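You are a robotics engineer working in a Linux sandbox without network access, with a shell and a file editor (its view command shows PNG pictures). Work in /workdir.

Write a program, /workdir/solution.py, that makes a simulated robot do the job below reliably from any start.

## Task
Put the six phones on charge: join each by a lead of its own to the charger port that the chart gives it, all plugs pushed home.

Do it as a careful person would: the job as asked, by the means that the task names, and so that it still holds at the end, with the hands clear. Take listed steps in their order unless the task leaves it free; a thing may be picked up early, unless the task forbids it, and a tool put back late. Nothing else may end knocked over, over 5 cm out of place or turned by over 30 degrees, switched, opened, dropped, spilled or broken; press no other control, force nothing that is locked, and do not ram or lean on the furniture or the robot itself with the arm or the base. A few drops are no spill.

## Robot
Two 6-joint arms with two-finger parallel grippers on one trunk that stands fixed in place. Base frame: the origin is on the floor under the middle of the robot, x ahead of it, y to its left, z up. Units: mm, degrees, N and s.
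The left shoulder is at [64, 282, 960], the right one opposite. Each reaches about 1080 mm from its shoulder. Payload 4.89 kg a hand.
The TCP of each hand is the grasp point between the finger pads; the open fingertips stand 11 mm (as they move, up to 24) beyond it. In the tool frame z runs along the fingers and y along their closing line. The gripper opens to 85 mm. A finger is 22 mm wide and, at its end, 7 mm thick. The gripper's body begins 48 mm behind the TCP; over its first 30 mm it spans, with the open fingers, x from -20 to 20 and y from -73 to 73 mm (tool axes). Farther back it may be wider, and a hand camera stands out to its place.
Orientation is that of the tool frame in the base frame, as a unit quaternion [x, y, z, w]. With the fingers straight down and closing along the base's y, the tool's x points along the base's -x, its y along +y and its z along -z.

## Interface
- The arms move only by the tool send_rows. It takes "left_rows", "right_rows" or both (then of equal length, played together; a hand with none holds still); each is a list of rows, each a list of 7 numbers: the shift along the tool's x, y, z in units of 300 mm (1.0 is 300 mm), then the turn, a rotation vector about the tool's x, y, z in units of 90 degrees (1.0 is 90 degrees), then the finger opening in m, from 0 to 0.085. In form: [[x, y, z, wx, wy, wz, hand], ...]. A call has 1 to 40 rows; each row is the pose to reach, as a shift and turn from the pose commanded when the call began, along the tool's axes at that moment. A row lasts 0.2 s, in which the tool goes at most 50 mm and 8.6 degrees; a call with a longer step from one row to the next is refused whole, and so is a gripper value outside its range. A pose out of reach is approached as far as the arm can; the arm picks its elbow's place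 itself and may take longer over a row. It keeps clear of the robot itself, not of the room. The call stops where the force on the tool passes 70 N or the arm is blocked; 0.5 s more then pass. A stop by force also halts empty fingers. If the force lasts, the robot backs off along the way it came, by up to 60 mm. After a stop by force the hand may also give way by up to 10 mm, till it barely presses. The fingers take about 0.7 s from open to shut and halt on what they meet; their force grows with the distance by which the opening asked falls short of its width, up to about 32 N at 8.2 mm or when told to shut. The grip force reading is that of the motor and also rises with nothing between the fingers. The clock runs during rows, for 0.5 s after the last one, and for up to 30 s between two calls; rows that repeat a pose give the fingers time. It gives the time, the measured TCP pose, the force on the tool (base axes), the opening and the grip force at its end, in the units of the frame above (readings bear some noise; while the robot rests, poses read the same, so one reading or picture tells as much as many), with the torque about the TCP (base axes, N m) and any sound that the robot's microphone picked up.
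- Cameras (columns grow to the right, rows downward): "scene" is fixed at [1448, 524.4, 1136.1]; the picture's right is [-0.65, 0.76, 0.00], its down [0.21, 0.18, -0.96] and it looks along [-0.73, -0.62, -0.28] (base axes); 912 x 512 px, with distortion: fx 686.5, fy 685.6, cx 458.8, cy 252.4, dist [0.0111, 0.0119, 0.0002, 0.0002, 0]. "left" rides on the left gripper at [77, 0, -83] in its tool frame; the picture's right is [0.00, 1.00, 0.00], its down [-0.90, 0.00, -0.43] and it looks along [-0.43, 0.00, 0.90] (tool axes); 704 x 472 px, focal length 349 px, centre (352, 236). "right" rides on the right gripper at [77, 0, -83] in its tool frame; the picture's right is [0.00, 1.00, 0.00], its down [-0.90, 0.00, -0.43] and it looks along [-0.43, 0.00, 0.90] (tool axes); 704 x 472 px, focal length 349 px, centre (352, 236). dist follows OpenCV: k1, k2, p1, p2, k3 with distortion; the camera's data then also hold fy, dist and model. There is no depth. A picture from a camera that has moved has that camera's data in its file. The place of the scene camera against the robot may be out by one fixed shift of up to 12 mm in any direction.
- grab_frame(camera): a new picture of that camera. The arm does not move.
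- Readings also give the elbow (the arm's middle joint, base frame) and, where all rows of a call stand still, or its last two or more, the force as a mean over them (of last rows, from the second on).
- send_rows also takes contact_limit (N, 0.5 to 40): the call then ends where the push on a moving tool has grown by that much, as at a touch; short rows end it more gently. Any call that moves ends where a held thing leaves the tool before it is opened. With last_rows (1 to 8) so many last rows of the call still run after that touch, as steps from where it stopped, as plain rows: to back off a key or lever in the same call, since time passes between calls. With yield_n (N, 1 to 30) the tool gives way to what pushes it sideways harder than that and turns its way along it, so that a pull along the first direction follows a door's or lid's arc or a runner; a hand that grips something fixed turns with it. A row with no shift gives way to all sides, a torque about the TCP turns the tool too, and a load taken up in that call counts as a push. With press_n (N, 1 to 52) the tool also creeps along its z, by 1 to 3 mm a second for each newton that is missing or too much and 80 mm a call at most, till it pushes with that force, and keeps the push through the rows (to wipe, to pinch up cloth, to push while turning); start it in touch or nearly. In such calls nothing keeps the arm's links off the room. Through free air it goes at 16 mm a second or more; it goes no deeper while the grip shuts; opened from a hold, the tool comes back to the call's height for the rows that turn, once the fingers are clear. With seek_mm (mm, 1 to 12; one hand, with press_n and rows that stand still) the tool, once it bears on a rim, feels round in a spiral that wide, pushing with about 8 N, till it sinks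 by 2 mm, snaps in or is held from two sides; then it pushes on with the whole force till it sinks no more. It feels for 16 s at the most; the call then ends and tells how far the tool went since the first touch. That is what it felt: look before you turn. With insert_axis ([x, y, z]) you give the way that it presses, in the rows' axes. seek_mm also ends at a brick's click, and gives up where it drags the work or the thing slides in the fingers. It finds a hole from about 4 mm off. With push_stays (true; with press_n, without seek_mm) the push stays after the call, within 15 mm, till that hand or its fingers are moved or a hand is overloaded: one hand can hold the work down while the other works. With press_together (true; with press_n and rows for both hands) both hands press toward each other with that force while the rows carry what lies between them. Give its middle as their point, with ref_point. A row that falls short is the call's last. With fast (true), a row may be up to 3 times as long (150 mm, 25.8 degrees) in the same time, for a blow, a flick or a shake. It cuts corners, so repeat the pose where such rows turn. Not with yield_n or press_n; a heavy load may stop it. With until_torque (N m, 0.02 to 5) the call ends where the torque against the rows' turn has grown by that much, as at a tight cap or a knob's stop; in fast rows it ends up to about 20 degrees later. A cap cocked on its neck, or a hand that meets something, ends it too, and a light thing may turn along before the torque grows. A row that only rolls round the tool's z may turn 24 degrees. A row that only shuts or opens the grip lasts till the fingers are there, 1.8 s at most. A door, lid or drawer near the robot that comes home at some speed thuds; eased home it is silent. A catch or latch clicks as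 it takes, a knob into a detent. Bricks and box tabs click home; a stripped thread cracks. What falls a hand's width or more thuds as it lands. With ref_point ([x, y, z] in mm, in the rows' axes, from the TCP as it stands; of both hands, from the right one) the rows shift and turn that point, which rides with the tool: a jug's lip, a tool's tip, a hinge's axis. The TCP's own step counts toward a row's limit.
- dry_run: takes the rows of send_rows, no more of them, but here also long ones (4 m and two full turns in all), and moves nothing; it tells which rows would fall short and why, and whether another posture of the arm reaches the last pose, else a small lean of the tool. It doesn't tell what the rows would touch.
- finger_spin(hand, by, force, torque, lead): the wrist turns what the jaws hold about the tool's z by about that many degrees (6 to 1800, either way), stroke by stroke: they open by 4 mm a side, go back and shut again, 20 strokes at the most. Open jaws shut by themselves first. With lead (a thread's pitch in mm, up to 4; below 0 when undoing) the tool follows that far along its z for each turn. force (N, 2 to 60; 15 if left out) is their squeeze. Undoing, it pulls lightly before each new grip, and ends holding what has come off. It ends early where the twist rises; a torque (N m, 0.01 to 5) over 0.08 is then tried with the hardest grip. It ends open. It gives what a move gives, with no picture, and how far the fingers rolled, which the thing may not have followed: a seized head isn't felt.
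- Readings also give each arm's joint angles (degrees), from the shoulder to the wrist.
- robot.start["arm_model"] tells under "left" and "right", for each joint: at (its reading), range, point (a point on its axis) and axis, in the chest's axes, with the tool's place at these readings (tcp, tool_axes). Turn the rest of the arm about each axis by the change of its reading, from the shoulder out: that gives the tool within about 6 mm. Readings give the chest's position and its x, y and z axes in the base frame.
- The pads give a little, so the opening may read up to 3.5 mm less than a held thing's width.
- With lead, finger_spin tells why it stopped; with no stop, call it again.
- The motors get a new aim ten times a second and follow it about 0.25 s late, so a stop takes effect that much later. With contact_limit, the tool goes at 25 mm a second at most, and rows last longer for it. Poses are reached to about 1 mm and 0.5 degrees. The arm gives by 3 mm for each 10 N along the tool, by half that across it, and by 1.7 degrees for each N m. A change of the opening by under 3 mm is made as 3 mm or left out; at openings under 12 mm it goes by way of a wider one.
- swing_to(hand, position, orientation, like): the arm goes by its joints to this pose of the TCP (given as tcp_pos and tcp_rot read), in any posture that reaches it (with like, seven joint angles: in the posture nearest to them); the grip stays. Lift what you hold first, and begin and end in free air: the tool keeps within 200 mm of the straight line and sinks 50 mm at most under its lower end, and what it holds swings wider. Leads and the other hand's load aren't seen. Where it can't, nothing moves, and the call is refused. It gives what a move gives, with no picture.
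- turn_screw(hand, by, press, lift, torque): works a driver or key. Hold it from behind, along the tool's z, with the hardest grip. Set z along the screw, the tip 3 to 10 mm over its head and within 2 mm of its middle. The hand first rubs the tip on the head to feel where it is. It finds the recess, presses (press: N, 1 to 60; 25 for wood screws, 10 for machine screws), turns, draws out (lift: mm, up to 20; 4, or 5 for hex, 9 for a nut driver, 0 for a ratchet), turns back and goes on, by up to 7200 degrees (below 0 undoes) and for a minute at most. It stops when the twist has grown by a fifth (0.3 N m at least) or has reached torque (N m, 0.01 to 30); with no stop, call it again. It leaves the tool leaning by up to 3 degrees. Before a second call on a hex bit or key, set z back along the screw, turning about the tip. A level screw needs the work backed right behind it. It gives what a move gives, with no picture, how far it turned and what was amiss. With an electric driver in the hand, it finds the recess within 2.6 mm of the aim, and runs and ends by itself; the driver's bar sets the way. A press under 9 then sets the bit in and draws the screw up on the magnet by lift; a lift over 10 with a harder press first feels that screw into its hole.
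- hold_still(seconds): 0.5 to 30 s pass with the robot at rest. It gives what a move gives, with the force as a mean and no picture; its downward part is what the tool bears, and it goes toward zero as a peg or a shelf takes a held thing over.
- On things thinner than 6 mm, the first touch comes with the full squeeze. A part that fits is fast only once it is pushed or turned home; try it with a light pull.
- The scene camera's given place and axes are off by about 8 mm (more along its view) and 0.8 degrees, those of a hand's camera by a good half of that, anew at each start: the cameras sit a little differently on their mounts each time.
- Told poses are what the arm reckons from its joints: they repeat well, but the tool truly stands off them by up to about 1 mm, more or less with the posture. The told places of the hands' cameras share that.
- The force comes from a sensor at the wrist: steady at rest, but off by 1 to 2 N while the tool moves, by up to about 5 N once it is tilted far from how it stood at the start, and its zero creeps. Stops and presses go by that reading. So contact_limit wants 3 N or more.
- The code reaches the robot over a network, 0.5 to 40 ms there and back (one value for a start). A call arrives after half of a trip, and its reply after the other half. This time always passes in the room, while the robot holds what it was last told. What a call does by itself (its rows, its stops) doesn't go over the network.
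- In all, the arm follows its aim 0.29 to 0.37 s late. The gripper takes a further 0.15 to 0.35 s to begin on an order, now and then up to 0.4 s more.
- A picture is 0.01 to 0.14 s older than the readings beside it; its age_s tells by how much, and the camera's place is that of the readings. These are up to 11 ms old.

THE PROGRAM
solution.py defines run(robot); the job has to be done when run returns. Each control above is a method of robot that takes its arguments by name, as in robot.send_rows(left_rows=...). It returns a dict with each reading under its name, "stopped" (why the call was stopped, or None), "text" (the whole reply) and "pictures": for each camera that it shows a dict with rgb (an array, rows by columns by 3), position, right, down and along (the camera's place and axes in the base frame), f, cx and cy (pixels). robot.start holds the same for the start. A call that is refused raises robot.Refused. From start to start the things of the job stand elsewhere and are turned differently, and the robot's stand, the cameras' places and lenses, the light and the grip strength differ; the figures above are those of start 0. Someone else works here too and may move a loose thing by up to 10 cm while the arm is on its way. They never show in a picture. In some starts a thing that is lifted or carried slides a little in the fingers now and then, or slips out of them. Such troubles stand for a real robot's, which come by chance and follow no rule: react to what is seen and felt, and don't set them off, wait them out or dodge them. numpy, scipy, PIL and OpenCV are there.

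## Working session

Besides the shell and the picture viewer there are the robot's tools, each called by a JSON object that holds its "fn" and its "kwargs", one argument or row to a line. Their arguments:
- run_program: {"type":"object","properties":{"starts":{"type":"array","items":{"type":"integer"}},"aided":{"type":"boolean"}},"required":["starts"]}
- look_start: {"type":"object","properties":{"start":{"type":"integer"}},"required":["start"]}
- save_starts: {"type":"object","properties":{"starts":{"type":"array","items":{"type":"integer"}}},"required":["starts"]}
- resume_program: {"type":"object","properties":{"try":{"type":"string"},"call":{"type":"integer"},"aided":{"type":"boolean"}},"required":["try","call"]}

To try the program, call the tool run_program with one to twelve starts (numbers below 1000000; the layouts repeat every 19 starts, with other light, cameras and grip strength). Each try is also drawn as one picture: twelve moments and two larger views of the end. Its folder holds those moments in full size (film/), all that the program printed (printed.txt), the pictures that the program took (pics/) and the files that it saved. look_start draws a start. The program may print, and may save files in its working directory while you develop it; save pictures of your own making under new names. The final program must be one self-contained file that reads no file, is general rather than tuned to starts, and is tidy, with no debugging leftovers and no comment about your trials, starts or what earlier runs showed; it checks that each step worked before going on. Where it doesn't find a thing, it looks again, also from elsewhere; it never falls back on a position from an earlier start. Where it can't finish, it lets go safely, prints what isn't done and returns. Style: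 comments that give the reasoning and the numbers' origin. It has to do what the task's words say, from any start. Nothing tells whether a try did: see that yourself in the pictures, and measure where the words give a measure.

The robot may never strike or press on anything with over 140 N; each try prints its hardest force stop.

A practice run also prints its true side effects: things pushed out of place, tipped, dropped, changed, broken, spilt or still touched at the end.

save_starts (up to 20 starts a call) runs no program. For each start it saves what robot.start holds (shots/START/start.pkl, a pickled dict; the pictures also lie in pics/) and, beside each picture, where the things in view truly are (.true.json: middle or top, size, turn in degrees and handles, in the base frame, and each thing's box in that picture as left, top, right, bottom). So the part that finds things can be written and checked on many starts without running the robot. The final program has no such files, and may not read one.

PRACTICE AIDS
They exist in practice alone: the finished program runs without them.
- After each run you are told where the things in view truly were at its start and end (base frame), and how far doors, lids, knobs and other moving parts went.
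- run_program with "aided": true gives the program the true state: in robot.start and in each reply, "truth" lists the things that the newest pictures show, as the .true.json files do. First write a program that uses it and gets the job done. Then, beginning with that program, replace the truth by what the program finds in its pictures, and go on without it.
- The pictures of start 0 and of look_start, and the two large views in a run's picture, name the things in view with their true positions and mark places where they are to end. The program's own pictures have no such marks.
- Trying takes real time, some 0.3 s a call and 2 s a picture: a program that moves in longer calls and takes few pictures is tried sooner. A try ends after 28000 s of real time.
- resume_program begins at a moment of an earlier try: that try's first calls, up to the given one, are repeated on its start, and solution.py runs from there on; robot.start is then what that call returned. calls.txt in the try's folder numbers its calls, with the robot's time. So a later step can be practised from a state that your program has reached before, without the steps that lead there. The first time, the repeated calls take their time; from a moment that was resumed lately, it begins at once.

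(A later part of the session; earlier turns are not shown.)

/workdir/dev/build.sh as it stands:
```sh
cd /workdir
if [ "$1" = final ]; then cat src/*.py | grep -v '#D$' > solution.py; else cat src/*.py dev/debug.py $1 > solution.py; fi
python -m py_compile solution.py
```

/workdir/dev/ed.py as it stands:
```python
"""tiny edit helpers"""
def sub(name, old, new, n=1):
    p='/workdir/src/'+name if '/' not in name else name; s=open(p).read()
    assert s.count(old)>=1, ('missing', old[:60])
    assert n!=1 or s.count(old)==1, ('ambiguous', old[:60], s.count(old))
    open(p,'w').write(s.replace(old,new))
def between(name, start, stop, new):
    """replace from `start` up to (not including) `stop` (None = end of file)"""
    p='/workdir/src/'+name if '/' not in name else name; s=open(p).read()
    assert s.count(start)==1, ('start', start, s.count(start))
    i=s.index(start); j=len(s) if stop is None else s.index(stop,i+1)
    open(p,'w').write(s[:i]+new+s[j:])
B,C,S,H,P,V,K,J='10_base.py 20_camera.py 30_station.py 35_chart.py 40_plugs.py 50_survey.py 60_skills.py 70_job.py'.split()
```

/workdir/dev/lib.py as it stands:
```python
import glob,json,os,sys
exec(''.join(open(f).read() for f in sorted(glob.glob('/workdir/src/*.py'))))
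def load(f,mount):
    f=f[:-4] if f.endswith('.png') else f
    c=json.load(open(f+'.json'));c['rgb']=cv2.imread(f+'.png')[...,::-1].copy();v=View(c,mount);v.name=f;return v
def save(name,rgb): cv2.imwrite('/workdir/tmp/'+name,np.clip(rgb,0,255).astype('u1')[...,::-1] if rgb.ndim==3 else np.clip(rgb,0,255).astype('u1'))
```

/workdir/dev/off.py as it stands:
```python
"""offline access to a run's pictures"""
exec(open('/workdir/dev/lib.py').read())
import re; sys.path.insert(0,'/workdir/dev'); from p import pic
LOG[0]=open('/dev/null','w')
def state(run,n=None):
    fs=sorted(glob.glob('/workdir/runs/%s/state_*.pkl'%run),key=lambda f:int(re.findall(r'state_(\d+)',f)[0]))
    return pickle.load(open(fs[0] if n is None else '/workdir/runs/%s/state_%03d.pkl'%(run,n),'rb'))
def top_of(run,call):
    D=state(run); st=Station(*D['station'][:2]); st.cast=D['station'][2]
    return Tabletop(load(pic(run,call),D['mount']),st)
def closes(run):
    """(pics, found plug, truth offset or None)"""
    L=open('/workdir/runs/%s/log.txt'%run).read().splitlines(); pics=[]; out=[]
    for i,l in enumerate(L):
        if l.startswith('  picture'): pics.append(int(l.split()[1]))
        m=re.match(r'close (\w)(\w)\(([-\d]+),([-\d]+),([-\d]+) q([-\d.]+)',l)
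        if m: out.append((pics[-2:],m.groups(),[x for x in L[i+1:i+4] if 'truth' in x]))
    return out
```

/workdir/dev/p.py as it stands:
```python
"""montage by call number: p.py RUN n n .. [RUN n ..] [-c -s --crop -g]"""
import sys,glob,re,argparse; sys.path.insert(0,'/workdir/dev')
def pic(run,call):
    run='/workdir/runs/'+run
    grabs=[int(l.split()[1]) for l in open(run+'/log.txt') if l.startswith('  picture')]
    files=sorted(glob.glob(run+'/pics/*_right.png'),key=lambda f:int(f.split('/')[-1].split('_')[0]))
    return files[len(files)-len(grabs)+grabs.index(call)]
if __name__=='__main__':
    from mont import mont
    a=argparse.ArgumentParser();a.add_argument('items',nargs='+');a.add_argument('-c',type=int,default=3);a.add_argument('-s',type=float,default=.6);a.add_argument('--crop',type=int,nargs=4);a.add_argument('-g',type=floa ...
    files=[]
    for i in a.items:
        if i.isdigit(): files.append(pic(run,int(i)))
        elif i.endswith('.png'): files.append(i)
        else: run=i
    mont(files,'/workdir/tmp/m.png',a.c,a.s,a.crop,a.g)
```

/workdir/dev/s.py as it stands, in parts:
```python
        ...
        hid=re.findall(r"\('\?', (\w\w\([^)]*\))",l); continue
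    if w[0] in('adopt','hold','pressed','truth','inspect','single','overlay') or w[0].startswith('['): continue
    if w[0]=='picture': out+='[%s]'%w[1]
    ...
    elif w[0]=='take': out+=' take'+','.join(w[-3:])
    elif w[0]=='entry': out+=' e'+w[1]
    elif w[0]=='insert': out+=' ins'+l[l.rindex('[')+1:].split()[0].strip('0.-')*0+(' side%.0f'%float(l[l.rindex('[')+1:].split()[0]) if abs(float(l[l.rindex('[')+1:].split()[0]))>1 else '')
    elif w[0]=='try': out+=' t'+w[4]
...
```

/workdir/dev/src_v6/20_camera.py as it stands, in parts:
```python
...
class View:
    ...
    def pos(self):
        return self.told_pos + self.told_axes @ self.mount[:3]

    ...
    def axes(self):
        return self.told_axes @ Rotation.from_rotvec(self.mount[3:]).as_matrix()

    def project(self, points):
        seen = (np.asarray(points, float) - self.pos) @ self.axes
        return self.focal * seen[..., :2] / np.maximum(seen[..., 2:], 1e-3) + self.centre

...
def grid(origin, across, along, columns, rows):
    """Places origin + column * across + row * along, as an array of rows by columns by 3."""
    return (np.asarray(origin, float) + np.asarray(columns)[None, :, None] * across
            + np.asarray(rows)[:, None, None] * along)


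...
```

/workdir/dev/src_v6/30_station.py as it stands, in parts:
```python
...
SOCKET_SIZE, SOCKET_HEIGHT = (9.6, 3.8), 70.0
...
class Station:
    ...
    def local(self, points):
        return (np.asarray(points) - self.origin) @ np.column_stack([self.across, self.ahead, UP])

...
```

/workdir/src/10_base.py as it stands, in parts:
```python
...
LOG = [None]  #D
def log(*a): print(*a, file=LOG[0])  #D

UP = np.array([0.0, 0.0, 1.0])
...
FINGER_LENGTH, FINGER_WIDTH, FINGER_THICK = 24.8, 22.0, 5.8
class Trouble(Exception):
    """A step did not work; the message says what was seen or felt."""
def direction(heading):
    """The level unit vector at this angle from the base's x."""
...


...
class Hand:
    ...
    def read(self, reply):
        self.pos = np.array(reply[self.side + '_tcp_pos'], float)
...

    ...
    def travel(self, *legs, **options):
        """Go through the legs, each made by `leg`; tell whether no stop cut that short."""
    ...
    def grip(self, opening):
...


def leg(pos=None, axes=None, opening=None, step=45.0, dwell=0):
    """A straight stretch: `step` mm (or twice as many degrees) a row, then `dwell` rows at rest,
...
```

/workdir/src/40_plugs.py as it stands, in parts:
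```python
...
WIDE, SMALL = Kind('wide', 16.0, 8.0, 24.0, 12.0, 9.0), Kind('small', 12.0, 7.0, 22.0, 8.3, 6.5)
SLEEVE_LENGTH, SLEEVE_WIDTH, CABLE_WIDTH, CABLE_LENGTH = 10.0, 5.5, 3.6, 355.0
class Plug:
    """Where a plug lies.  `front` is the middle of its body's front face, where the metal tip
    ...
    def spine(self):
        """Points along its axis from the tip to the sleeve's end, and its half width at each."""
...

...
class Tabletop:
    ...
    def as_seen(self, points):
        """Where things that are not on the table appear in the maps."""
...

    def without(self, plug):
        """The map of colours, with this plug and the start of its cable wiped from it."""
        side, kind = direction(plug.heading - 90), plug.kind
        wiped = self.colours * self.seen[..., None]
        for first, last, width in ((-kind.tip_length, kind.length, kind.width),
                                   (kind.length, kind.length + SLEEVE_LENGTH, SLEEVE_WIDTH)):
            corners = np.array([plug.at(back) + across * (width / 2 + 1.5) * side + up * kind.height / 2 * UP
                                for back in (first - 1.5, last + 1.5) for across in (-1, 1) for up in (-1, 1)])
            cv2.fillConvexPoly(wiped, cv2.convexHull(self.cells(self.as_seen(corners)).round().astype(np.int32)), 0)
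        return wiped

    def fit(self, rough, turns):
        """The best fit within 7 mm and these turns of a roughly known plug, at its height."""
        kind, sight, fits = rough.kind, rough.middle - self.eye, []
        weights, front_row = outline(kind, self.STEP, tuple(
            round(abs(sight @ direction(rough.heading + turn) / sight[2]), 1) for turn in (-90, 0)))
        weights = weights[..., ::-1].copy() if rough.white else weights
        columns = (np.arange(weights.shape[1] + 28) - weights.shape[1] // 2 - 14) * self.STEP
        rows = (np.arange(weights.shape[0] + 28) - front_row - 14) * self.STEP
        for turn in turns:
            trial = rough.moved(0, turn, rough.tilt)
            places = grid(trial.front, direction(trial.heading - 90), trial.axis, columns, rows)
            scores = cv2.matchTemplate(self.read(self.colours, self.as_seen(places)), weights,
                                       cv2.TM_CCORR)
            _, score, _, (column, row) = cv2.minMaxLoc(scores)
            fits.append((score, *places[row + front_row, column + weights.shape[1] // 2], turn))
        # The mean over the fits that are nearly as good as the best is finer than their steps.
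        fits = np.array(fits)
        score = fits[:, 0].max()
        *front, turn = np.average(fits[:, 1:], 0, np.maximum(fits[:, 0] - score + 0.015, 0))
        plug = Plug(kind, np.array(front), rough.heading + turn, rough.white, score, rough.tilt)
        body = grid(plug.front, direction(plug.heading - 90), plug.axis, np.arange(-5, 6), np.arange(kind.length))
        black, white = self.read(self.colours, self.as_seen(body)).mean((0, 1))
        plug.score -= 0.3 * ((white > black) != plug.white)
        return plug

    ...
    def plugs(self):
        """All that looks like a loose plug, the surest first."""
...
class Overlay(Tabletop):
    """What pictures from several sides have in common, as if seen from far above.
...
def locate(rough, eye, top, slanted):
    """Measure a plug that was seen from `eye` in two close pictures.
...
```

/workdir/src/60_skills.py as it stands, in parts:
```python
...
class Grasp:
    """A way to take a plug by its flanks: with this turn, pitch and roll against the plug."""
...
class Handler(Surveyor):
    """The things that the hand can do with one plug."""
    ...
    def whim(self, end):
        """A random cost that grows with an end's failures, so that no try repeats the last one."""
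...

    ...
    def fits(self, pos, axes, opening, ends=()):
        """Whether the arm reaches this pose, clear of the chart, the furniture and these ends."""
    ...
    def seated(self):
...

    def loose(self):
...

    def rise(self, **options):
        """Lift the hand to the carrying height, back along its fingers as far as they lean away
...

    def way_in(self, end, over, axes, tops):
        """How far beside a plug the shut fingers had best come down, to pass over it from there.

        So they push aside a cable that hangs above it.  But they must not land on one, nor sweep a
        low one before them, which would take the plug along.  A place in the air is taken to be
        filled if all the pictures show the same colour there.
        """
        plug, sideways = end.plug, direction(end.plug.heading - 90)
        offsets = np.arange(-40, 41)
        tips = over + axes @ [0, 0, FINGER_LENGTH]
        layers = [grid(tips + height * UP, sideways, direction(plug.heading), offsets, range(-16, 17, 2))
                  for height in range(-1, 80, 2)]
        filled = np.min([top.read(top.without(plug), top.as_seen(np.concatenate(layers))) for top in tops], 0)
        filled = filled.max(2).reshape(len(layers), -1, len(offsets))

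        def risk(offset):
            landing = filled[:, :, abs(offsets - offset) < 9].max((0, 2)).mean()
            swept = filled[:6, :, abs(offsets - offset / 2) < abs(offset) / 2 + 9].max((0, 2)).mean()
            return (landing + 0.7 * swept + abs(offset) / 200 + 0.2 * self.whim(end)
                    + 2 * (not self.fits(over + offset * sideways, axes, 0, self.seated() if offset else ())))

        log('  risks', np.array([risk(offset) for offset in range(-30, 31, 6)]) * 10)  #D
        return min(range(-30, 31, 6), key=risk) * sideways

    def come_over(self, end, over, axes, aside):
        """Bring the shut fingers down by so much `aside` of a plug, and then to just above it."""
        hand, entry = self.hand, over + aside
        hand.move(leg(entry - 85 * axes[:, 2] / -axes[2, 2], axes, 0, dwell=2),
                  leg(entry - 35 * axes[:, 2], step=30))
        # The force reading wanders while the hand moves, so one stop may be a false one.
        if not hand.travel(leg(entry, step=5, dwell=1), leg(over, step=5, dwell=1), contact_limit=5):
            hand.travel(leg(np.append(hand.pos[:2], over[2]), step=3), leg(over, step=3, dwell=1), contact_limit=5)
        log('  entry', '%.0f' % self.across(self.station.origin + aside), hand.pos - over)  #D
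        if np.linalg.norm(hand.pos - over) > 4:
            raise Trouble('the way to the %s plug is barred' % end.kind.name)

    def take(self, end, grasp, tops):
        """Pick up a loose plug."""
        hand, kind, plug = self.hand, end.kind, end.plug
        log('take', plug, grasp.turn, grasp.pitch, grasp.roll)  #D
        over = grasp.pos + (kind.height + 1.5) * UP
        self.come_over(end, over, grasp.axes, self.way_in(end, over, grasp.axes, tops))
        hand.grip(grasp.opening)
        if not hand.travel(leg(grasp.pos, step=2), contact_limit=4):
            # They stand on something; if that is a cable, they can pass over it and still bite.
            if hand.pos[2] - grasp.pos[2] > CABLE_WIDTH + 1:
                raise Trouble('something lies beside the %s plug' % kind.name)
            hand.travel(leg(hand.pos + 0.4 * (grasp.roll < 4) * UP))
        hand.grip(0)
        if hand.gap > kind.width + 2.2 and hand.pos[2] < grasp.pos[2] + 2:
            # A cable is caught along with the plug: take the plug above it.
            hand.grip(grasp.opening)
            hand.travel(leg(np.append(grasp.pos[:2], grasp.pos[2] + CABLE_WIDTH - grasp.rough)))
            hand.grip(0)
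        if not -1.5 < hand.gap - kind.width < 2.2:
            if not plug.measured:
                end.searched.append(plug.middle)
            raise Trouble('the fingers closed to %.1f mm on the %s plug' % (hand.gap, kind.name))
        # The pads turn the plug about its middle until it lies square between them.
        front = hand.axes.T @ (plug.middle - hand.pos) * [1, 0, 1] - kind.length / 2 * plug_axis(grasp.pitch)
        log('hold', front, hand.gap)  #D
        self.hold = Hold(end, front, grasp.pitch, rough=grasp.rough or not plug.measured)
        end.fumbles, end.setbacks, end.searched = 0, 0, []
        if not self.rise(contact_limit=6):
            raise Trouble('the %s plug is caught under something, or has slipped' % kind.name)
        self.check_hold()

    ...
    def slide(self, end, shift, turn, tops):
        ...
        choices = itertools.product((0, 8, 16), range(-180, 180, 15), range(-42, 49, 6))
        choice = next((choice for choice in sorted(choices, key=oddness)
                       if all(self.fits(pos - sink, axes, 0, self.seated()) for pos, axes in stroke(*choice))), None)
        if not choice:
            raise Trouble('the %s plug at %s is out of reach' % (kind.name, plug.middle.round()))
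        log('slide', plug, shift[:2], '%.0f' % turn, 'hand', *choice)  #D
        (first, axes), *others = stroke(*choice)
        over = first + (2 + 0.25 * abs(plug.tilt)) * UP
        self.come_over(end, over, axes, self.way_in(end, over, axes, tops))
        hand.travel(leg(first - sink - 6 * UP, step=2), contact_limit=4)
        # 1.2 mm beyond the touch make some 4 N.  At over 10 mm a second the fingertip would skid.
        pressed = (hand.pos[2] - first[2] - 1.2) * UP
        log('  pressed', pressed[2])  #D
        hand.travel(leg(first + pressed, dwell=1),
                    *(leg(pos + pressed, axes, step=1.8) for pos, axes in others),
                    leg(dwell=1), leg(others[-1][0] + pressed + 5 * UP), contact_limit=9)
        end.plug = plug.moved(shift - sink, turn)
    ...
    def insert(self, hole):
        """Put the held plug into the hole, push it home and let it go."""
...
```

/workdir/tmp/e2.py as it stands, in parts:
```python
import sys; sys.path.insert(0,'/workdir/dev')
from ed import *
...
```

View /workdir/tmp/m.png

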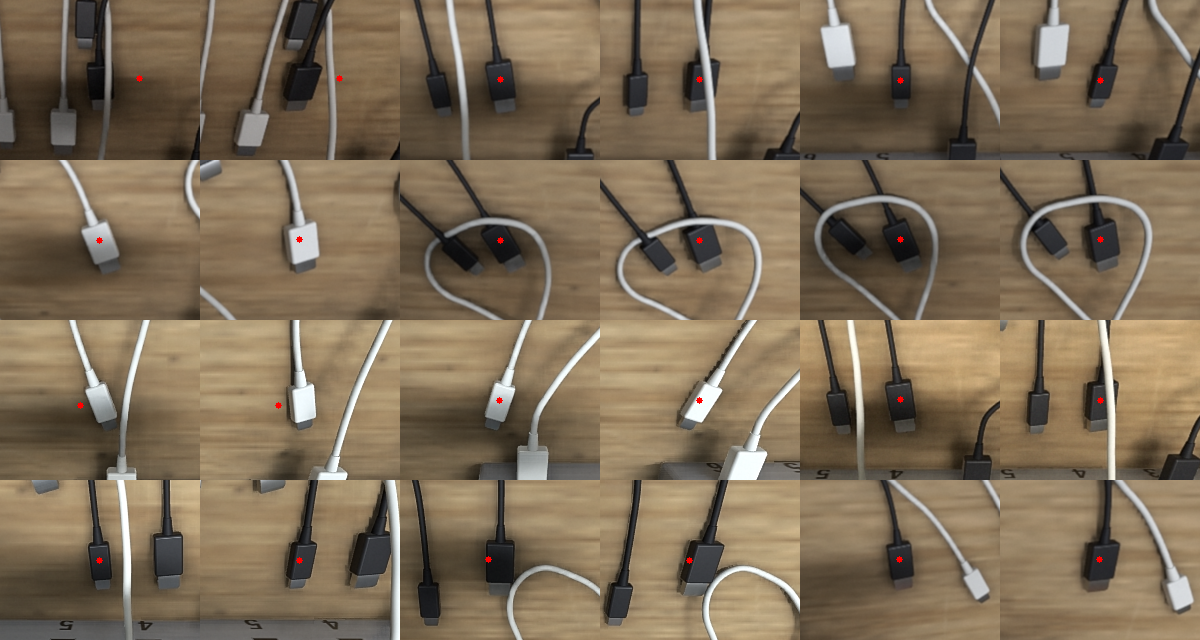

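```bash
cd /workdir && cat > tmp/e3.py <<'EOF'
import sys; sys.path.insert(0,'/workdir/dev')
from ed import *
between(P,'    def without(','    def fit(','''    def without(self, plugs):
        """The map of colours, with these plugs wiped from it."""
        wiped = self.colours * self.seen[..., None]
        for plug in plugs:
            side = direction(plug.heading - 90)
            for point, girth in zip(*plug.spine()):
                corners = [point + across * (girth + 1.5) * side + along * 3 * plug.axis + up * girth / 2 * UP
                           for across, along, up in itertools.product((-1, 1), repeat=3)]
                cells = self.cells(self.as_seen(np.array(corners))).round().astype(np.int32)
                cv2.fillConvexPoly(wiped, cv2.convexHull(cells), 0)
        return wiped

''')
sub(K,"        filled = np.min([top.read(top.without(plug), top.as_seen(np.concatenate(layers))) for top in tops], 0)\n",
"""        filled = np.min([top.read(top.without(other.plug for other in self.loose()),
                                  top.as_seen(np.concatenate(layers))) for top in tops], 0)
""")
sub('/workdir/dev/s.py',"'single','overlay')","'single','overlay','risks')")
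EOF
python tmp/e3.py && sh dev/build.sh && echo runs/032_start3/state_295.pkl > dev/resume.txt
```

```text
(no output)
```

{"fn": "resume_program", "kwargs": {
  "try": "032_start3",
  "call": 295,
  "aided": true
}}

```text
start 3: the program ran to its end; ended at 919 s after 176 calls; force stops 0; side effects: none; picture: runs/033_start3/film.png
truly, at the start (base frame, mm): white charging lead middle [967.0, 76.0, 743.0]; wide white plug middle [1035.0, -13.0, 744.0], turned -155.0 degrees; small white plug middle [1001.0, -32.0, 743.0], turned -153.0 degrees; black charging lead middle [953.0, 125.0, 743.0]; wide black plug middle [927.0, 4.0, 744.0], turned 158.0 degrees; small black plug middle [891.0, 45.0, 743.0], turned 167.0 degrees; white charging lead middle [830.0, 113.0, 742.0]; wide white plug middle [845.0, 1.0, 744.0], turned 178.0 degrees; small white plug middle [807.0, 3.0, 743.0], turned 178.0 degrees; black charging lead middle [737.0, 84.0, 742.0]; wide black plug middle [773.0, -23.0, 744.0], turned -171.0 degrees; small black plug middle [736.0, -28.0, 743.0], turned -171.0 degrees; white charging lead middle [669.0, 100.0, 742.0]; wide white plug middle [700.0, -8.0, 744.0], turned -174.0 degrees; small white plug middle [662.0, -12.0, 743.0], turned -174.0 degrees; black charging lead middle [570.0, 140.0, 741.0]
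truly, at the end (base frame, mm): white charging lead middle [920.0, 6.0, 764.0]; wide white plug middle [915.0, -71.0, 766.0], turned 180.0 degrees; small white plug middle [912.0, -118.0, 809.0], turned -180.0 degrees; black charging lead middle [914.0, -16.0, 772.0]; wide black plug middle [819.0, -71.0, 766.0], turned 180.0 degrees; small black plug middle [990.0, -118.0, 809.0], turned -180.0 degrees; white charging lead middle [798.0, -8.0, 764.0]; wide white plug middle [866.0, -70.0, 766.0], turned -178.0 degrees; small white plug middle [757.0, -118.0, 809.0], turned 179.0 degrees; black charging lead middle [836.0, -6.0, 766.0]; wide black plug middle [771.0, -71.0, 766.0], turned -180.0 degrees; small black plug middle [833.0, -118.0, 809.0], turned 180.0 degrees; white charging lead middle [629.0, -12.0, 765.0]; wide white plug middle [675.0, -70.0, 766.0], turned 180.0 degrees; small white plug middle [677.0, -118.0, 809.0], turned -180.0 degrees; black charging lead middle [639.0, 5.0, 766.0]
Not done: [] troubles 4 []
```

```bash
cd /workdir; python dev/s.py 033_start3 | cut -c1-380; cat >dev/ov.py <<'EOF'
"""montage of the first picture of each step: ov.py RUN [from to] [-c -s]"""
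import sys,re,subprocess
run=sys.argv[1]; lo,hi=(int(sys.argv[2]),int(sys.argv[3])) if len(sys.argv)>3 else (0,1e9)
L=open('/workdir/runs/%s/log.txt'%run).read().splitlines(); out=[]; want=False
for l in L:
    if l.startswith('-- state'): want=lo<=int(l.split()[2])<=hi
    if l.startswith('  picture'):
        last=l.split()[1]
        if want: out.append(last); want=False
if hi>=int(last) and last not in out: out.append(last)
print(out)
subprocess.run(['python','/workdir/dev/p.py',run,*out,'-c','4','-s','0.7','--crop','90','50','590','360']+sys.argv[4:])
EOF
python dev/ov.py 033_start3
```

```text
S295[297] ww(698,-5,95 q0.72)>port6[299][301] q0.77 take0,0,0 e0 ins[310] [-0.2 0.1 1.3] 90.0 91 t8.9 OK [ 0.2 -0.2 -0.6]
S314[316] sw(662,-11,77 q0.74)>phone2[318][320] q0.79 take0,0,0 e0 ins[329] [-0.4 0.4 0.6] 90.0 90 t7.2 OK [-0.2 -0.5 -0.5]
S333[335] e0 HEARD: pop'] ins side31[345] [0.3 0.6 0.6] 90.0 90 t9.4 OK [ 0.3 -0.3 -0.1]
S349[351][353][355] wb(619,40,110 q0.65)>port5[357][359] q0.70 shift wb(619,39,110>(635,43,105 sl0,0,0 e0
S364[366] wb(632,43,106 q0.69)>port5[368][370] q0.67 take0,0,0 e0 TROUBLE something lies beside the wide plug
S375[377] wb(632,44,106 q0.65)>port5[379][381] q0.65 take0,0,0 e0 TROUBLE something lies beside the wide plug
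S386[388] wb(635,45,109 q0.65)>port5[390][392] q0.65 shift wb(635,45,109>(630,28,105 sl0,-15,0 e-6
S397[399] wb(636,31,106 q0.68)>port5[401][403] q0.66 take0,0,0 e0 TROUBLE something lies beside the wide plug
S408[410] sb(598,31,114 q0.66)>phone1[412][414] q0.69 take0,0,0 e-5 ins[424] t7.0 OK [-0.1 -0. -0.3]
S428[430] wb(646,34,114 q0.64)>port5[432][434] q0.63 other 0.54 take0,0,0 e-11 TROUBLE something lies beside the wide plug
S439[441] wb(663,33,160 q0.66)>port5[443][445] q0.67 shift wb(663,33,162>(675,43,112 sl0,0,0 e2
S450[452] wb(676,39,170 q0.75)>port5[454][456] q0.75 take0,0,0 e5 ins[465] t8.9 OK [ 0.1 0.2 -0.3][471]
['297', '316', '335', '351', '366', '377', '388', '399', '410', '430', '441', '452', '471']
```

View /workdir/tmp/m.png

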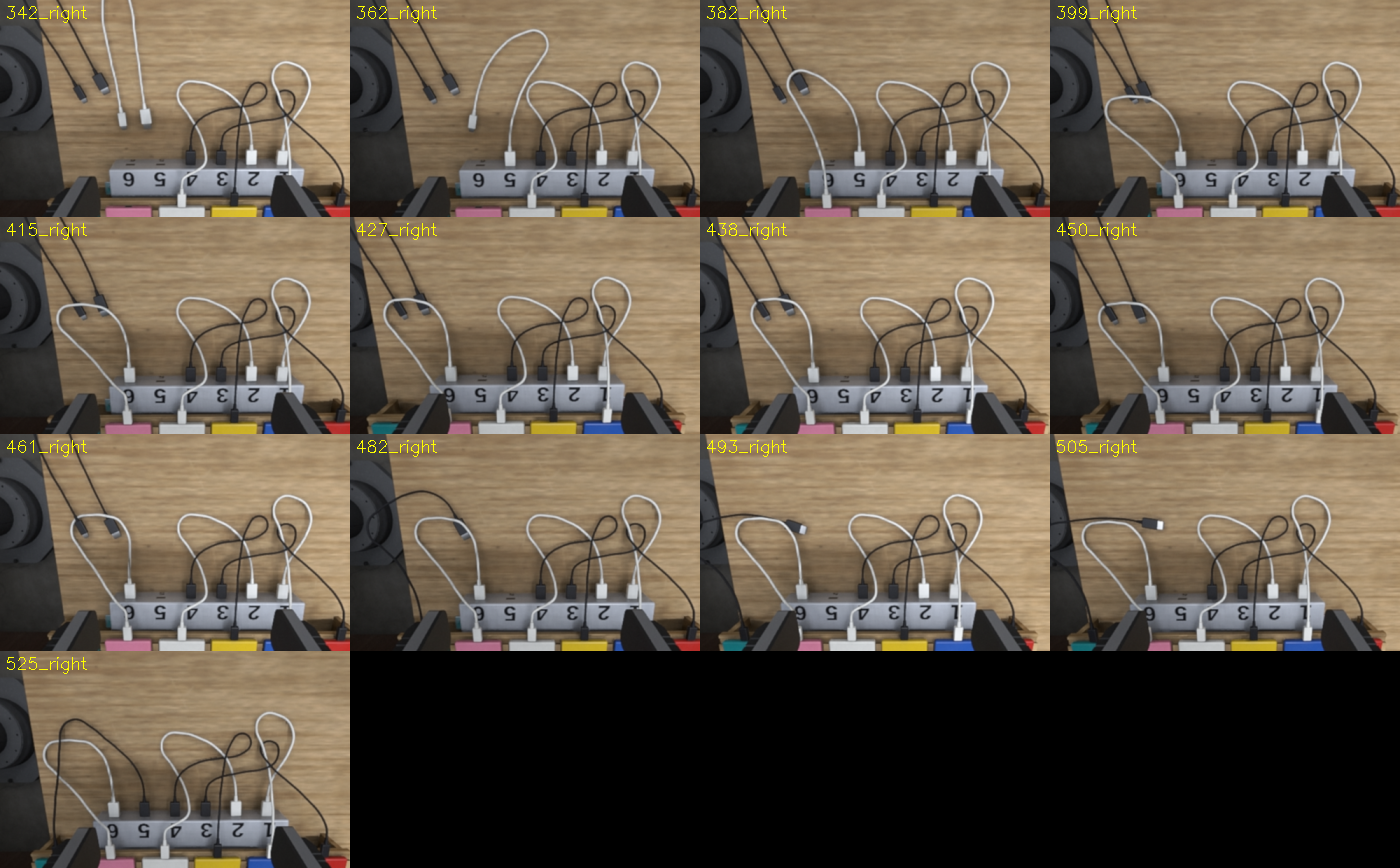

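```bash
cd /workdir && cat > tmp/e4.py <<'EOF'
import sys; sys.path.insert(0,'/workdir/dev')
from ed import *
between(K,'    def way_in(','    def come_over(','''    def way_in(self, end, over, axes, tops, grasp=None):
        """Where the fingers had best come down: by how much beside a plug, and how much behind it.

        From the side, the shut fingers push away a cable that hangs along and above the plug.  From
        behind or before it, the open fingers of a `grasp` push away one that lies across it.  But
        they must not land on a cable, nor sweep a low one over the plug, which would take it along.
        A place is taken to be filled if all the pictures show the same colour there.
        """
        station, plug = self.station, end.plug
        sideways, backward = direction(plug.heading - 90), direction(plug.heading)
        across, along = np.meshgrid(np.arange(-40, 41), np.arange(-48, 49))
        heights = np.arange(-kind_clearance(end), 80, 2)
        places = np.array([grid(over + axes @ [0, 0, FINGER_LENGTH] + height * UP, sideways, backward,
                                across[0], along[:, 0]) for height in heights])
        filled = np.min([top.read(top.without(other.plug for other in self.loose()),
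                                  top.as_seen(np.concatenate(places))) for top in tops], 0)
        filled = filled.max(2).reshape(places.shape[:3])
        # Cables sink toward the table on their way from the phones, so the rest is likely a mirage.
        _, ahead, height = np.moveaxis(station.local(places), -1, 0)
        filled *= np.where(height < np.maximum(SOCKET_HEIGHT - 0.4 * ahead, 18), 1, 0.3)
        high, low = filled[heights > -2].max(0), filled[heights < 10].max(0)
        level = filled[abs(heights - 4) < 6].max(0)

        def crossed(layer, footprint):
            """About 1 if a cable runs through the footprint."""
            return min(layer[footprint].sum() / (20 * CABLE_WIDTH), 1.2)

        def risk(choice):
            aside, back = choice
            row = abs(along - back) < FINGER_WIDTH / 2 + 2
            risk = (crossed(high, row & (abs(across - aside) < 9)) + abs(aside) / 150 + abs(back) / 100
                    + 0.7 * crossed(level, row & (abs(across - aside / 2) < abs(aside) / 2 + 9))
                    + 0.2 * self.whim(end))
            if grasp:
                risk += crossed(low, row & (abs(abs(across) - grasp.opening / 2 - FINGER_THICK / 2) < 4))
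            return risk

        def possible(aside, back):
            others = [other for other in self.ends if other is not end]
            return (self.fits(over + aside * sideways + back * backward, axes, 0, self.seated())
                    and (not back or all(self.fits(grasp.pos + share * back * backward, axes, grasp.opening, others)
                                         for share in (0.5, 1))))

        choices = sorted(itertools.product(range(-30, 31, 6), range(-28, 36, 4) if grasp else [0]), key=risk)
        aside, back = next((choice for choice in choices if possible(*choice)), (0, 0))
        log('  way', aside, back, '%.2f of %.2f' % (risk((aside, back)), risk((0, 0))))  #D
        return aside * sideways, back * backward

''')
sub(K,"heights = np.arange(-kind_clearance(end), 80, 2)","heights = np.arange(-plug.kind.height, 80, 2)")
sub(K,"        log('  entry', '%.0f' % self.across(self.station.origin + aside), hand.pos - over)  #D\n","")
sub(K,'''        self.come_over(end, over, grasp.axes, self.way_in(end, over, grasp.axes, tops))
        hand.grip(grasp.opening)
        if not hand.travel(leg(grasp.pos, step=2), contact_limit=4):
            # They stand on something; if that is a cable, they can pass over it and still bite.
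            if hand.pos[2] - grasp.pos[2] > CABLE_WIDTH + 1:
                raise Trouble('something lies beside the %s plug' % kind.name)
            hand.travel(leg(hand.pos + 0.4 * (grasp.roll < 4) * UP))
        hand.grip(0)
''','''        aside, back = self.way_in(end, over, grasp.axes, tops, grasp)
        self.come_over(end, over + back, grasp.axes, aside)
        hand.grip(grasp.opening)
        if not hand.travel(leg(grasp.pos + back, step=2), contact_limit=4):
            # They stand on something; if that is a cable, they can pass over it and still bite.
            if hand.pos[2] - grasp.pos[2] > CABLE_WIDTH + 1:
                raise Trouble('something lies beside the %s plug' % kind.name)
            hand.travel(leg(hand.pos + 0.4 * (grasp.roll < 4) * UP))
        if back.any() and not hand.travel(leg(np.append(grasp.pos[:2], hand.aim[2]), step=4),
                                          leg(dwell=1), contact_limit=5):
            raise Trouble('a cable holds the fingers off the %s plug' % kind.name)
        hand.grip(0)
''')
sub(K,'''        if not self.rise(contact_limit=6):
            raise Trouble('the %s plug is caught''','''        if back @ plug.axis > 0:
            # The cable that was pushed forward lies on the tip, which is drawn out from under it.
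            hand.travel(leg(hand.pos + back + 5 * plug.axis + 2 * UP, step=5), contact_limit=6)
        if not self.rise(contact_limit=6):
            raise Trouble('the %s plug is caught''')
sub(K,"self.come_over(end, over, axes, self.way_in(end, over, axes, tops))","self.come_over(end, over, axes, self.way_in(end, over, axes, tops)[0])")
sub('/workdir/dev/s.py',"    elif w[0]=='entry': out+=' e'+w[1]\n","    elif w[0]=='way': out+=' e%s/%s'%(w[1],w[2])*(w[1:3]!=['0','0'])\n")
EOF
python tmp/e4.py && sh dev/build.sh && cat > tmp/t1.py <<'EOF'
exec(open('/workdir/dev/off.py').read())
import types
def way(run,pics,kind,white,x,y,h,z=744,tilt=0):
    tops=[top_of(run,c) for c in pics]; st=tops[0].station
    rough=Plug(kind,np.array([x,y,z*1.0]),h,white,0.); rough.front=rough.front-kind.length/2*rough.axis
    plug=locate(rough,tops[1].eye,tops[1],tops[0])
    g=Grasp(plug,0,0,0,st.table,[0]); over=g.pos+(kind.height+1.5)*UP
    end=types.SimpleNamespace(plug=plug); loose=[end]+[types.SimpleNamespace(plug=p) for p in Overlay(tops).plugs() if p.score>0.55 and np.linalg.norm(p.middle-plug.middle)>8]
    me=types.SimpleNamespace(whim=lambda e:0,fits=lambda *a:True,seated=lambda:[],loose=lambda:loose,station=st,ends=[])
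    LOG[0]=sys.stdout; t=time.time(); a,b=Handler.way_in(me,end,over,g.axes,tops,g); print(run,pics,plug,'%.2f'%(time.time()-t)); LOG[0]=open('/dev/null','w')
    ims=[]
    for t in tops[::-1]:
        u,v=t.view.project(plug.middle).round().astype(int); im=t.view.rgb.copy()
        tip=g.pos+g.axes@[0,0,24.8]+b
        for s in (-1,1):
            c=np.array([tip+g.axes@[x*11,s*(g.opening/2+y),0] for x,y in ((-1,0),(1,0),(1,6),(-1,6))])
            cv2.polylines(im,[t.view.project(c).round().astype(np.int32)],True,(0,255,0),1)
        cv2.circle(im,tuple(int(q) for q in t.view.project(tip+a)),3,(255,0,0),-1)
        ims.append(cv2.copyMakeBorder(im,100,100,100,100,0)[v+10:v+190,u:u+200])
    return np.hstack(ims)
rows=[way('032_start0',(257,259),WIDE,False,762,-9,88),way('032_start3',(257,259),WIDE,False,772,-20,99),way('033_start3',(368,370),WIDE,False,632,43,106),
way('033_start3',(379,381),WIDE,False,632,44,106),way('032_start3',(345,347),WIDE,False,653,32,123),way('032_start3',(375,377),WIDE,False,669,32,114),
way('032_start6',(320,322),SMALL,True,664,-73,108),way('033_start3',(401,403),WIDE,False,636,31,106),way('033_start3',(412,414),SMALL,False,598,31,114),way('033_start3',(432,434),WIDE,False,646,34,114),
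way('032_start6',(351,353),WIDE,False,637,30,88),way('032_start3',(86,88),WIDE,False,945,-8,98)]
save('m.png',np.vstack([np.hstack(rows[i:i+3]) for i in range(0,12,3)]))
EOF
python tmp/t1.py | paste - -
```

```text
  way 0 4 0.10 of 0.22	032_start0 (257, 259) wb(762,-8,92 q0.66 z745.3 t6.9) 0.07
  way 0 0 0.01 of 0.01	032_start3 (257, 259) wb(772,-20,99 q0.69) 0.06
  way 0 16 0.22 of 0.87	033_start3 (368, 370) wb(632,44,106 q0.67) 0.06
  way 0 28 0.39 of 1.21	033_start3 (379, 381) wb(633,44,107 q0.65) 0.06
  way 0 -16 0.21 of 1.02	032_start3 (345, 347) wb(652,32,123 q0.68) 0.06
  way 0 0 0.38 of 0.38	032_start3 (375, 377) wb(668,32,113 q0.73) 0.06
  way 0 0 0.10 of 0.10	032_start6 (320, 322) sw(664,-73,109 q0.76) 0.06
  way 0 -20 0.20 of 1.12	033_start3 (401, 403) wb(636,32,107 q0.66) 0.06
  way -12 32 0.58 of 1.37	033_start3 (412, 414) sb(599,31,114 q0.69) 0.06
  way 0 0 0.14 of 0.14	033_start3 (432, 434) wb(647,34,115 q0.63) 0.07
  way -6 12 0.25 of 1.24	032_start6 (351, 353) wb(637,30,89 q0.66) 0.06
  way 0 0 0.00 of 0.00	032_start3 (86, 88) wb(945,-9,98 q0.70 z744.0 t4.3) 0.07
```

View /workdir/tmp/m.png

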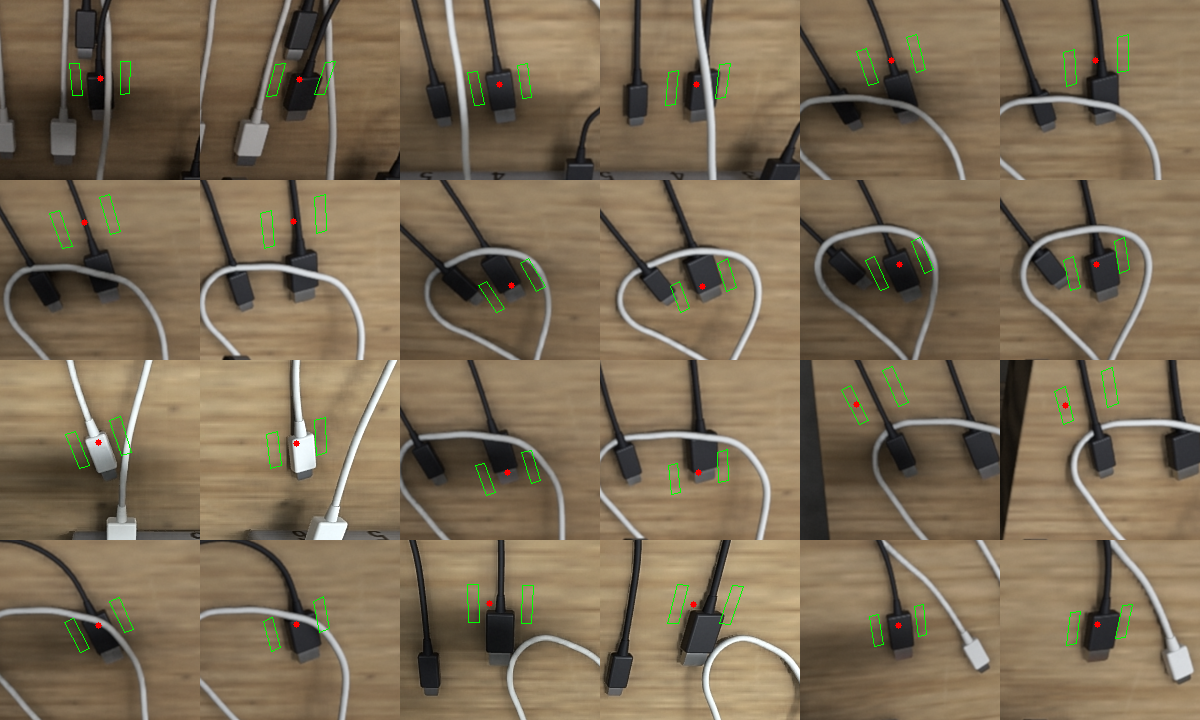

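```bash
cd /workdir && cat > tmp/e5.py <<'EOF'
import sys; sys.path.insert(0,'/workdir/dev')
from ed import *
between(P,'    def without(','    def fit(','''    def without(self, plugs):
        """The map of colours without these plugs; a cable of the other colour on them stays."""
        layers = [self.colours[..., white] * self.seen for white in (0, 1)]
        for plug in plugs:
            side = direction(plug.heading - 90)
            for point, girth in zip(*plug.spine()):
                corners = [point + across * (girth + 1.5) * side + along * 3 * plug.axis + up * girth / 2 * UP
                           for across, along, up in itertools.product((-1, 1), repeat=3)]
                cells = cv2.convexHull(self.cells(self.as_seen(np.array(corners))).round().astype(np.int32))
                metal = (point - plug.front) @ plug.axis < 0
                for layer in layers if metal else [layers[int(plug.white)]]:
                    cv2.fillConvexPoly(layer, cells, 0)
        return np.dstack(layers)

''')
EOF
python tmp/e5.py && sh dev/build.sh && python tmp/t1.py | paste - -
```

```text
  way -12 -8 0.26 of 1.38	032_start0 (257, 259) wb(762,-8,92 q0.66 z745.3 t6.9) 0.07
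  way 6 0 0.09 of 0.09	032_start3 (257, 259) wb(772,-20,99 q0.69) 0.07
  way 0 16 0.27 of 2.63	033_start3 (368, 370) wb(632,44,106 q0.67) 0.06
  way 12 28 0.42 of 3.24	033_start3 (379, 381) wb(633,44,107 q0.65) 0.06
  way 0 -16 0.23 of 1.71	032_start3 (345, 347) wb(652,32,123 q0.68) 0.06
  way 0 0 0.41 of 0.41	032_start3 (375, 377) wb(668,32,113 q0.73) 0.06
  way -18 0 0.31 of 0.38	032_start6 (320, 322) sw(664,-73,109 q0.76) 0.06
  way 0 -20 0.22 of 3.23	033_start3 (401, 403) wb(636,32,107 q0.66) 0.06
  way -12 32 0.59 of 1.79	033_start3 (412, 414) sb(599,31,114 q0.69) 0.07
  way -6 -8 0.99 of 2.25	033_start3 (432, 434) wb(647,34,115 q0.63) 0.07
  way 0 16 0.30 of 1.27	032_start6 (351, 353) wb(637,30,89 q0.66) 0.06
  way 0 0 0.02 of 0.02	032_start3 (86, 88) wb(945,-9,98 q0.70 z744.0 t4.3) 0.07
```

{"fn": "run_program", "kwargs": {
  "starts": [26,46,66,87],
  "aided": true
}}

```text
start 26: the program ran to its end; ended at 912 s after 480 calls; force stops 0; side effects: none; picture: runs/034_start26/film.png
truly, at the start (base frame, mm): white charging lead middle [1023.0, 164.0, 742.0]; wide white plug middle [992.0, 55.0, 744.0], turned 154.0 degrees; small white plug middle [958.0, 72.0, 743.0], turned 154.0 degrees; black charging lead middle [912.0, 112.0, 742.0]; wide black plug middle [940.0, 2.0, 744.0], turned -175.0 degrees; small black plug middle [902.0, -1.0, 743.0], turned -175.0 degrees; white charging lead middle [853.0, 97.0, 742.0]; wide white plug middle [866.0, -15.0, 744.0], turned 177.0 degrees; small white plug middle [828.0, -13.0, 743.0], turned 177.0 degrees; black charging lead middle [739.0, 81.0, 742.0]; wide black plug middle [782.0, -24.0, 744.0], turned -168.0 degrees; small black plug middle [745.0, -32.0, 743.0], turned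 -168.0 degrees; white charging lead middle [656.0, 129.0, 742.0]; wide white plug middle [690.0, 21.0, 744.0], turned -172.0 degrees; small white plug middle [652.0, 16.0, 743.0], turned -172.0 degrees; black charging lead middle [593.0, 97.0, 742.0]
truly, at the end (base frame, mm): white charging lead middle [967.0, -35.0, 762.0]; wide white plug middle [915.0, -71.0, 766.0], turned 180.0 degrees; small white plug middle [912.0, -118.0, 809.0], turned 180.0 degrees; black charging lead middle [925.0, -17.0, 776.0]; wide black plug middle [819.0, -70.0, 766.0], turned 180.0 degrees; small black plug middle [989.0, -118.0, 809.0], turned -180.0 degrees; white charging lead middle [795.0, -11.0, 764.0]; wide white plug middle [867.0, -70.0, 766.0], turned 180.0 degrees; small white plug middle [757.0, -118.0, 809.0], turned 180.0 degrees; black charging lead middle [772.0, -13.0, 762.0]; wide black plug middle [771.0, -71.0, 766.0], turned 180.0 degrees; small black plug middle [833.0, -118.0, 809.0], turned -180.0 degrees; white charging lead middle [646.0, -2.0, 766.0]; wide white plug middle [675.0, -71.0, 766.0], turned 180.0 degrees; small white plug middle [678.0, -118.0, 809.0], turned 180.0 degrees; black charging lead middle [637.0, 5.0, 767.0]
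Not done: [] troubles 3 []

start 46: the program ran to its end; ended at 1311 s after 625 calls; force stops 1, the hardest at 70 N; side effects: none; picture: runs/034_start46/film.png
truly, at the start (base frame, mm): white charging lead middle [1009.0, 63.0, 742.0]; wide white plug middle [1014.0, -49.0, 744.0], turned 173.0 degrees; small white plug middle [976.0, -44.0, 743.0], turned 173.0 degrees; black charging lead middle [867.0, 116.0, 743.0]; wide black plug middle [934.0, 25.0, 744.0], turned -155.0 degrees; small black plug middle [900.0, 8.0, 744.0], turned -152.0 degrees; white charging lead middle [880.0, 108.0, 744.0]; wide white plug middle [836.0, 6.0, 744.0], turned 154.0 degrees; small white plug middle [804.0, 25.0, 743.0], turned 146.0 degrees; black charging lead middle [775.0, 91.0, 742.0]; wide black plug middle [785.0, -25.0, 744.0], turned -176.0 degrees; small black plug middle [765.0, -13.0, 743.0], turned -172.0 degrees; white charging lead middle [716.0, 96.0, 743.0]; wide white plug middle [709.0, -16.0, 744.0], turned 170.0 degrees; small white plug middle [673.0, -9.0, 743.0], turned 164.0 degrees; black charging lead middle [668.0, 109.0, 742.0]
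truly, at the end (base frame, mm): white charging lead middle [990.0, 61.0, 742.0]; wide white plug middle [1014.0, -49.0, 744.0], turned 173.0 degrees; small white plug middle [926.0, -45.0, 743.0], turned 162.0 degrees; black charging lead middle [862.0, -10.0, 760.0]; wide black plug middle [819.0, -71.0, 766.0], turned 180.0 degrees; small black plug middle [834.0, -118.0, 809.0], turned 180.0 degrees; white charging lead middle [787.0, 4.0, 765.0]; wide white plug middle [867.0, -70.0, 766.0], turned -179.0 degrees; small white plug middle [757.0, -117.0, 809.0], turned 179.0 degrees; black charging lead middle [776.0, 83.0, 742.0]; wide black plug middle [799.0, -25.0, 744.0], turned 174.0 degrees; small black plug middle [765.0, -31.0, 743.0], turned -176.0 degrees; white charging lead middle [715.0, 96.0, 743.0]; wide white plug middle [709.0, -16.0, 744.0], turned 169.0 degrees; small white plug middle [673.0, -9.0, 743.0], turned 164.0 degrees; black charging lead middle [668.0, 109.0, 742.0]
ABORT
Not done: ['port 1', 'port 4', 'port 5', 'port 6', 'phone 1 in the rack', 'phone 2 in the rack', 'phone 5 in the rack', 'phone 6 in the rack'] troubles 5 []

start 66: the program ran to its end; ended at 766 s after 415 calls; force stops 0; side effects: none; picture: runs/034_start66/film.png
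truly, at the start (base frame, mm): white charging lead middle [1034.0, 58.0, 742.0]; wide white plug middle [1049.0, -54.0, 744.0], turned 178.0 degrees; small white plug middle [1011.0, -53.0, 743.0], turned 178.0 degrees; black charging lead middle [837.0, 131.0, 742.0]; wide black plug middle [874.0, 24.0, 744.0], turned -171.0 degrees; small black plug middle [836.0, 18.0, 743.0], turned -171.0 degrees; white charging lead middle [828.0, 80.0, 743.0]; wide white plug middle [844.0, -30.0, 744.0], turned -178.0 degrees; small white plug middle [806.0, -31.0, 743.0], turned -178.0 degrees; black charging lead middle [750.0, 90.0, 742.0]; wide black plug middle [769.0, -21.0, 744.0], turned -180.0 degrees; small black plug middle [731.0, -21.0, 743.0], turned -180.0 degrees; white charging lead middle [664.0, 137.0, 742.0]; wide white plug middle [701.0, 30.0, 744.0], turned -171.0 degrees; small white plug middle [663.0, 24.0, 743.0], turned -171.0 degrees; black charging lead middle [580.0, 106.0, 742.0]
truly, at the end (base frame, mm): white charging lead middle [864.0, -21.0, 765.0]; wide white plug middle [915.0, -71.0, 766.0], turned 180.0 degrees; small white plug middle [913.0, -117.0, 809.0], turned 172.0 degrees; black charging lead middle [874.0, -29.0, 771.0]; wide black plug middle [819.0, -71.0, 766.0], turned 180.0 degrees; small black plug middle [989.0, -118.0, 809.0], turned -180.0 degrees; white charging lead middle [820.0, -1.0, 765.0]; wide white plug middle [867.0, -70.0, 766.0], turned 180.0 degrees; small white plug middle [757.0, -118.0, 809.0], turned 178.0 degrees; black charging lead middle [835.0, -2.0, 776.0]; wide black plug middle [771.0, -71.0, 766.0], turned 180.0 degrees; small black plug middle [834.0, -118.0, 809.0], turned 180.0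 degrees; white charging lead middle [646.0, -2.0, 766.0]; wide white plug middle [675.0, -71.0, 766.0], turned 180.0 degrees; small white plug middle [678.0, -118.0, 809.0], turned 180.0 degrees; black charging lead middle [638.0, 5.0, 767.0]
Not done: [] troubles 4 []

start 87: the program ran to its end; ended at 708 s after 370 calls; force stops 0; side effects: none; picture: runs/034_start87/film.png
truly, at the start (base frame, mm): white charging lead middle [1010.0, 108.0, 742.0]; wide white plug middle [1016.0, -5.0, 744.0], turned 173.0 degrees; small white plug middle [978.0, 0.0, 743.0], turned 173.0 degrees; black charging lead middle [893.0, 110.0, 743.0]; wide black plug middle [937.0, 5.0, 744.0], turned -167.0 degrees; small black plug middle [900.0, -2.0, 744.0], turned -168.0 degrees; white charging lead middle [865.0, 72.0, 743.0]; wide white plug middle [848.0, -40.0, 744.0], turned 164.0 degrees; small white plug middle [812.0, -27.0, 743.0], turned 163.0 degrees; black charging lead middle [728.0, 114.0, 743.0]; wide black plug middle [768.0, 6.0, 744.0], turned -169.0 degrees; small black plug middle [729.0, 4.0, 743.0], turned -168.0 degrees; white charging lead middle [680.0, 99.0, 743.0]; wide white plug middle [697.0, -12.0, 744.0], turned 179.0 degrees; small white plug middle [658.0, -12.0, 743.0], turned 178.0 degrees; black charging lead middle [581.0, 72.0, 742.0]
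truly, at the end (base frame, mm): white charging lead middle [890.0, 2.0, 764.0]; wide white plug middle [915.0, -71.0, 766.0], turned 180.0 degrees; small white plug middle [912.0, -118.0, 809.0], turned -180.0 degrees; black charging lead middle [899.0, -24.0, 772.0]; wide black plug middle [819.0, -71.0, 766.0], turned 180.0 degrees; small black plug middle [990.0, -118.0, 809.0], turned -180.0 degrees; white charging lead middle [800.0, -6.0, 763.0]; wide white plug middle [867.0, -70.0, 766.0], turned 180.0 degrees; small white plug middle [757.0, -118.0, 809.0], turned 179.0 degrees; black charging lead middle [758.0, -17.0, 767.0]; wide black plug middle [771.0, -71.0, 766.0], turned 180.0 degrees; small black plug middle [833.0, -118.0, 809.0], turned -180.0 degrees; white charging lead middle [657.0, -1.0, 765.0]; wide white plug middle [675.0, -71.0, 766.0], turned 180.0 degrees; small white plug middle [677.0, -118.0, 809.0], turned -180.0 degrees; black charging lead middle [641.0, 6.0, 768.0]
Not done: [] troubles 0 []
```

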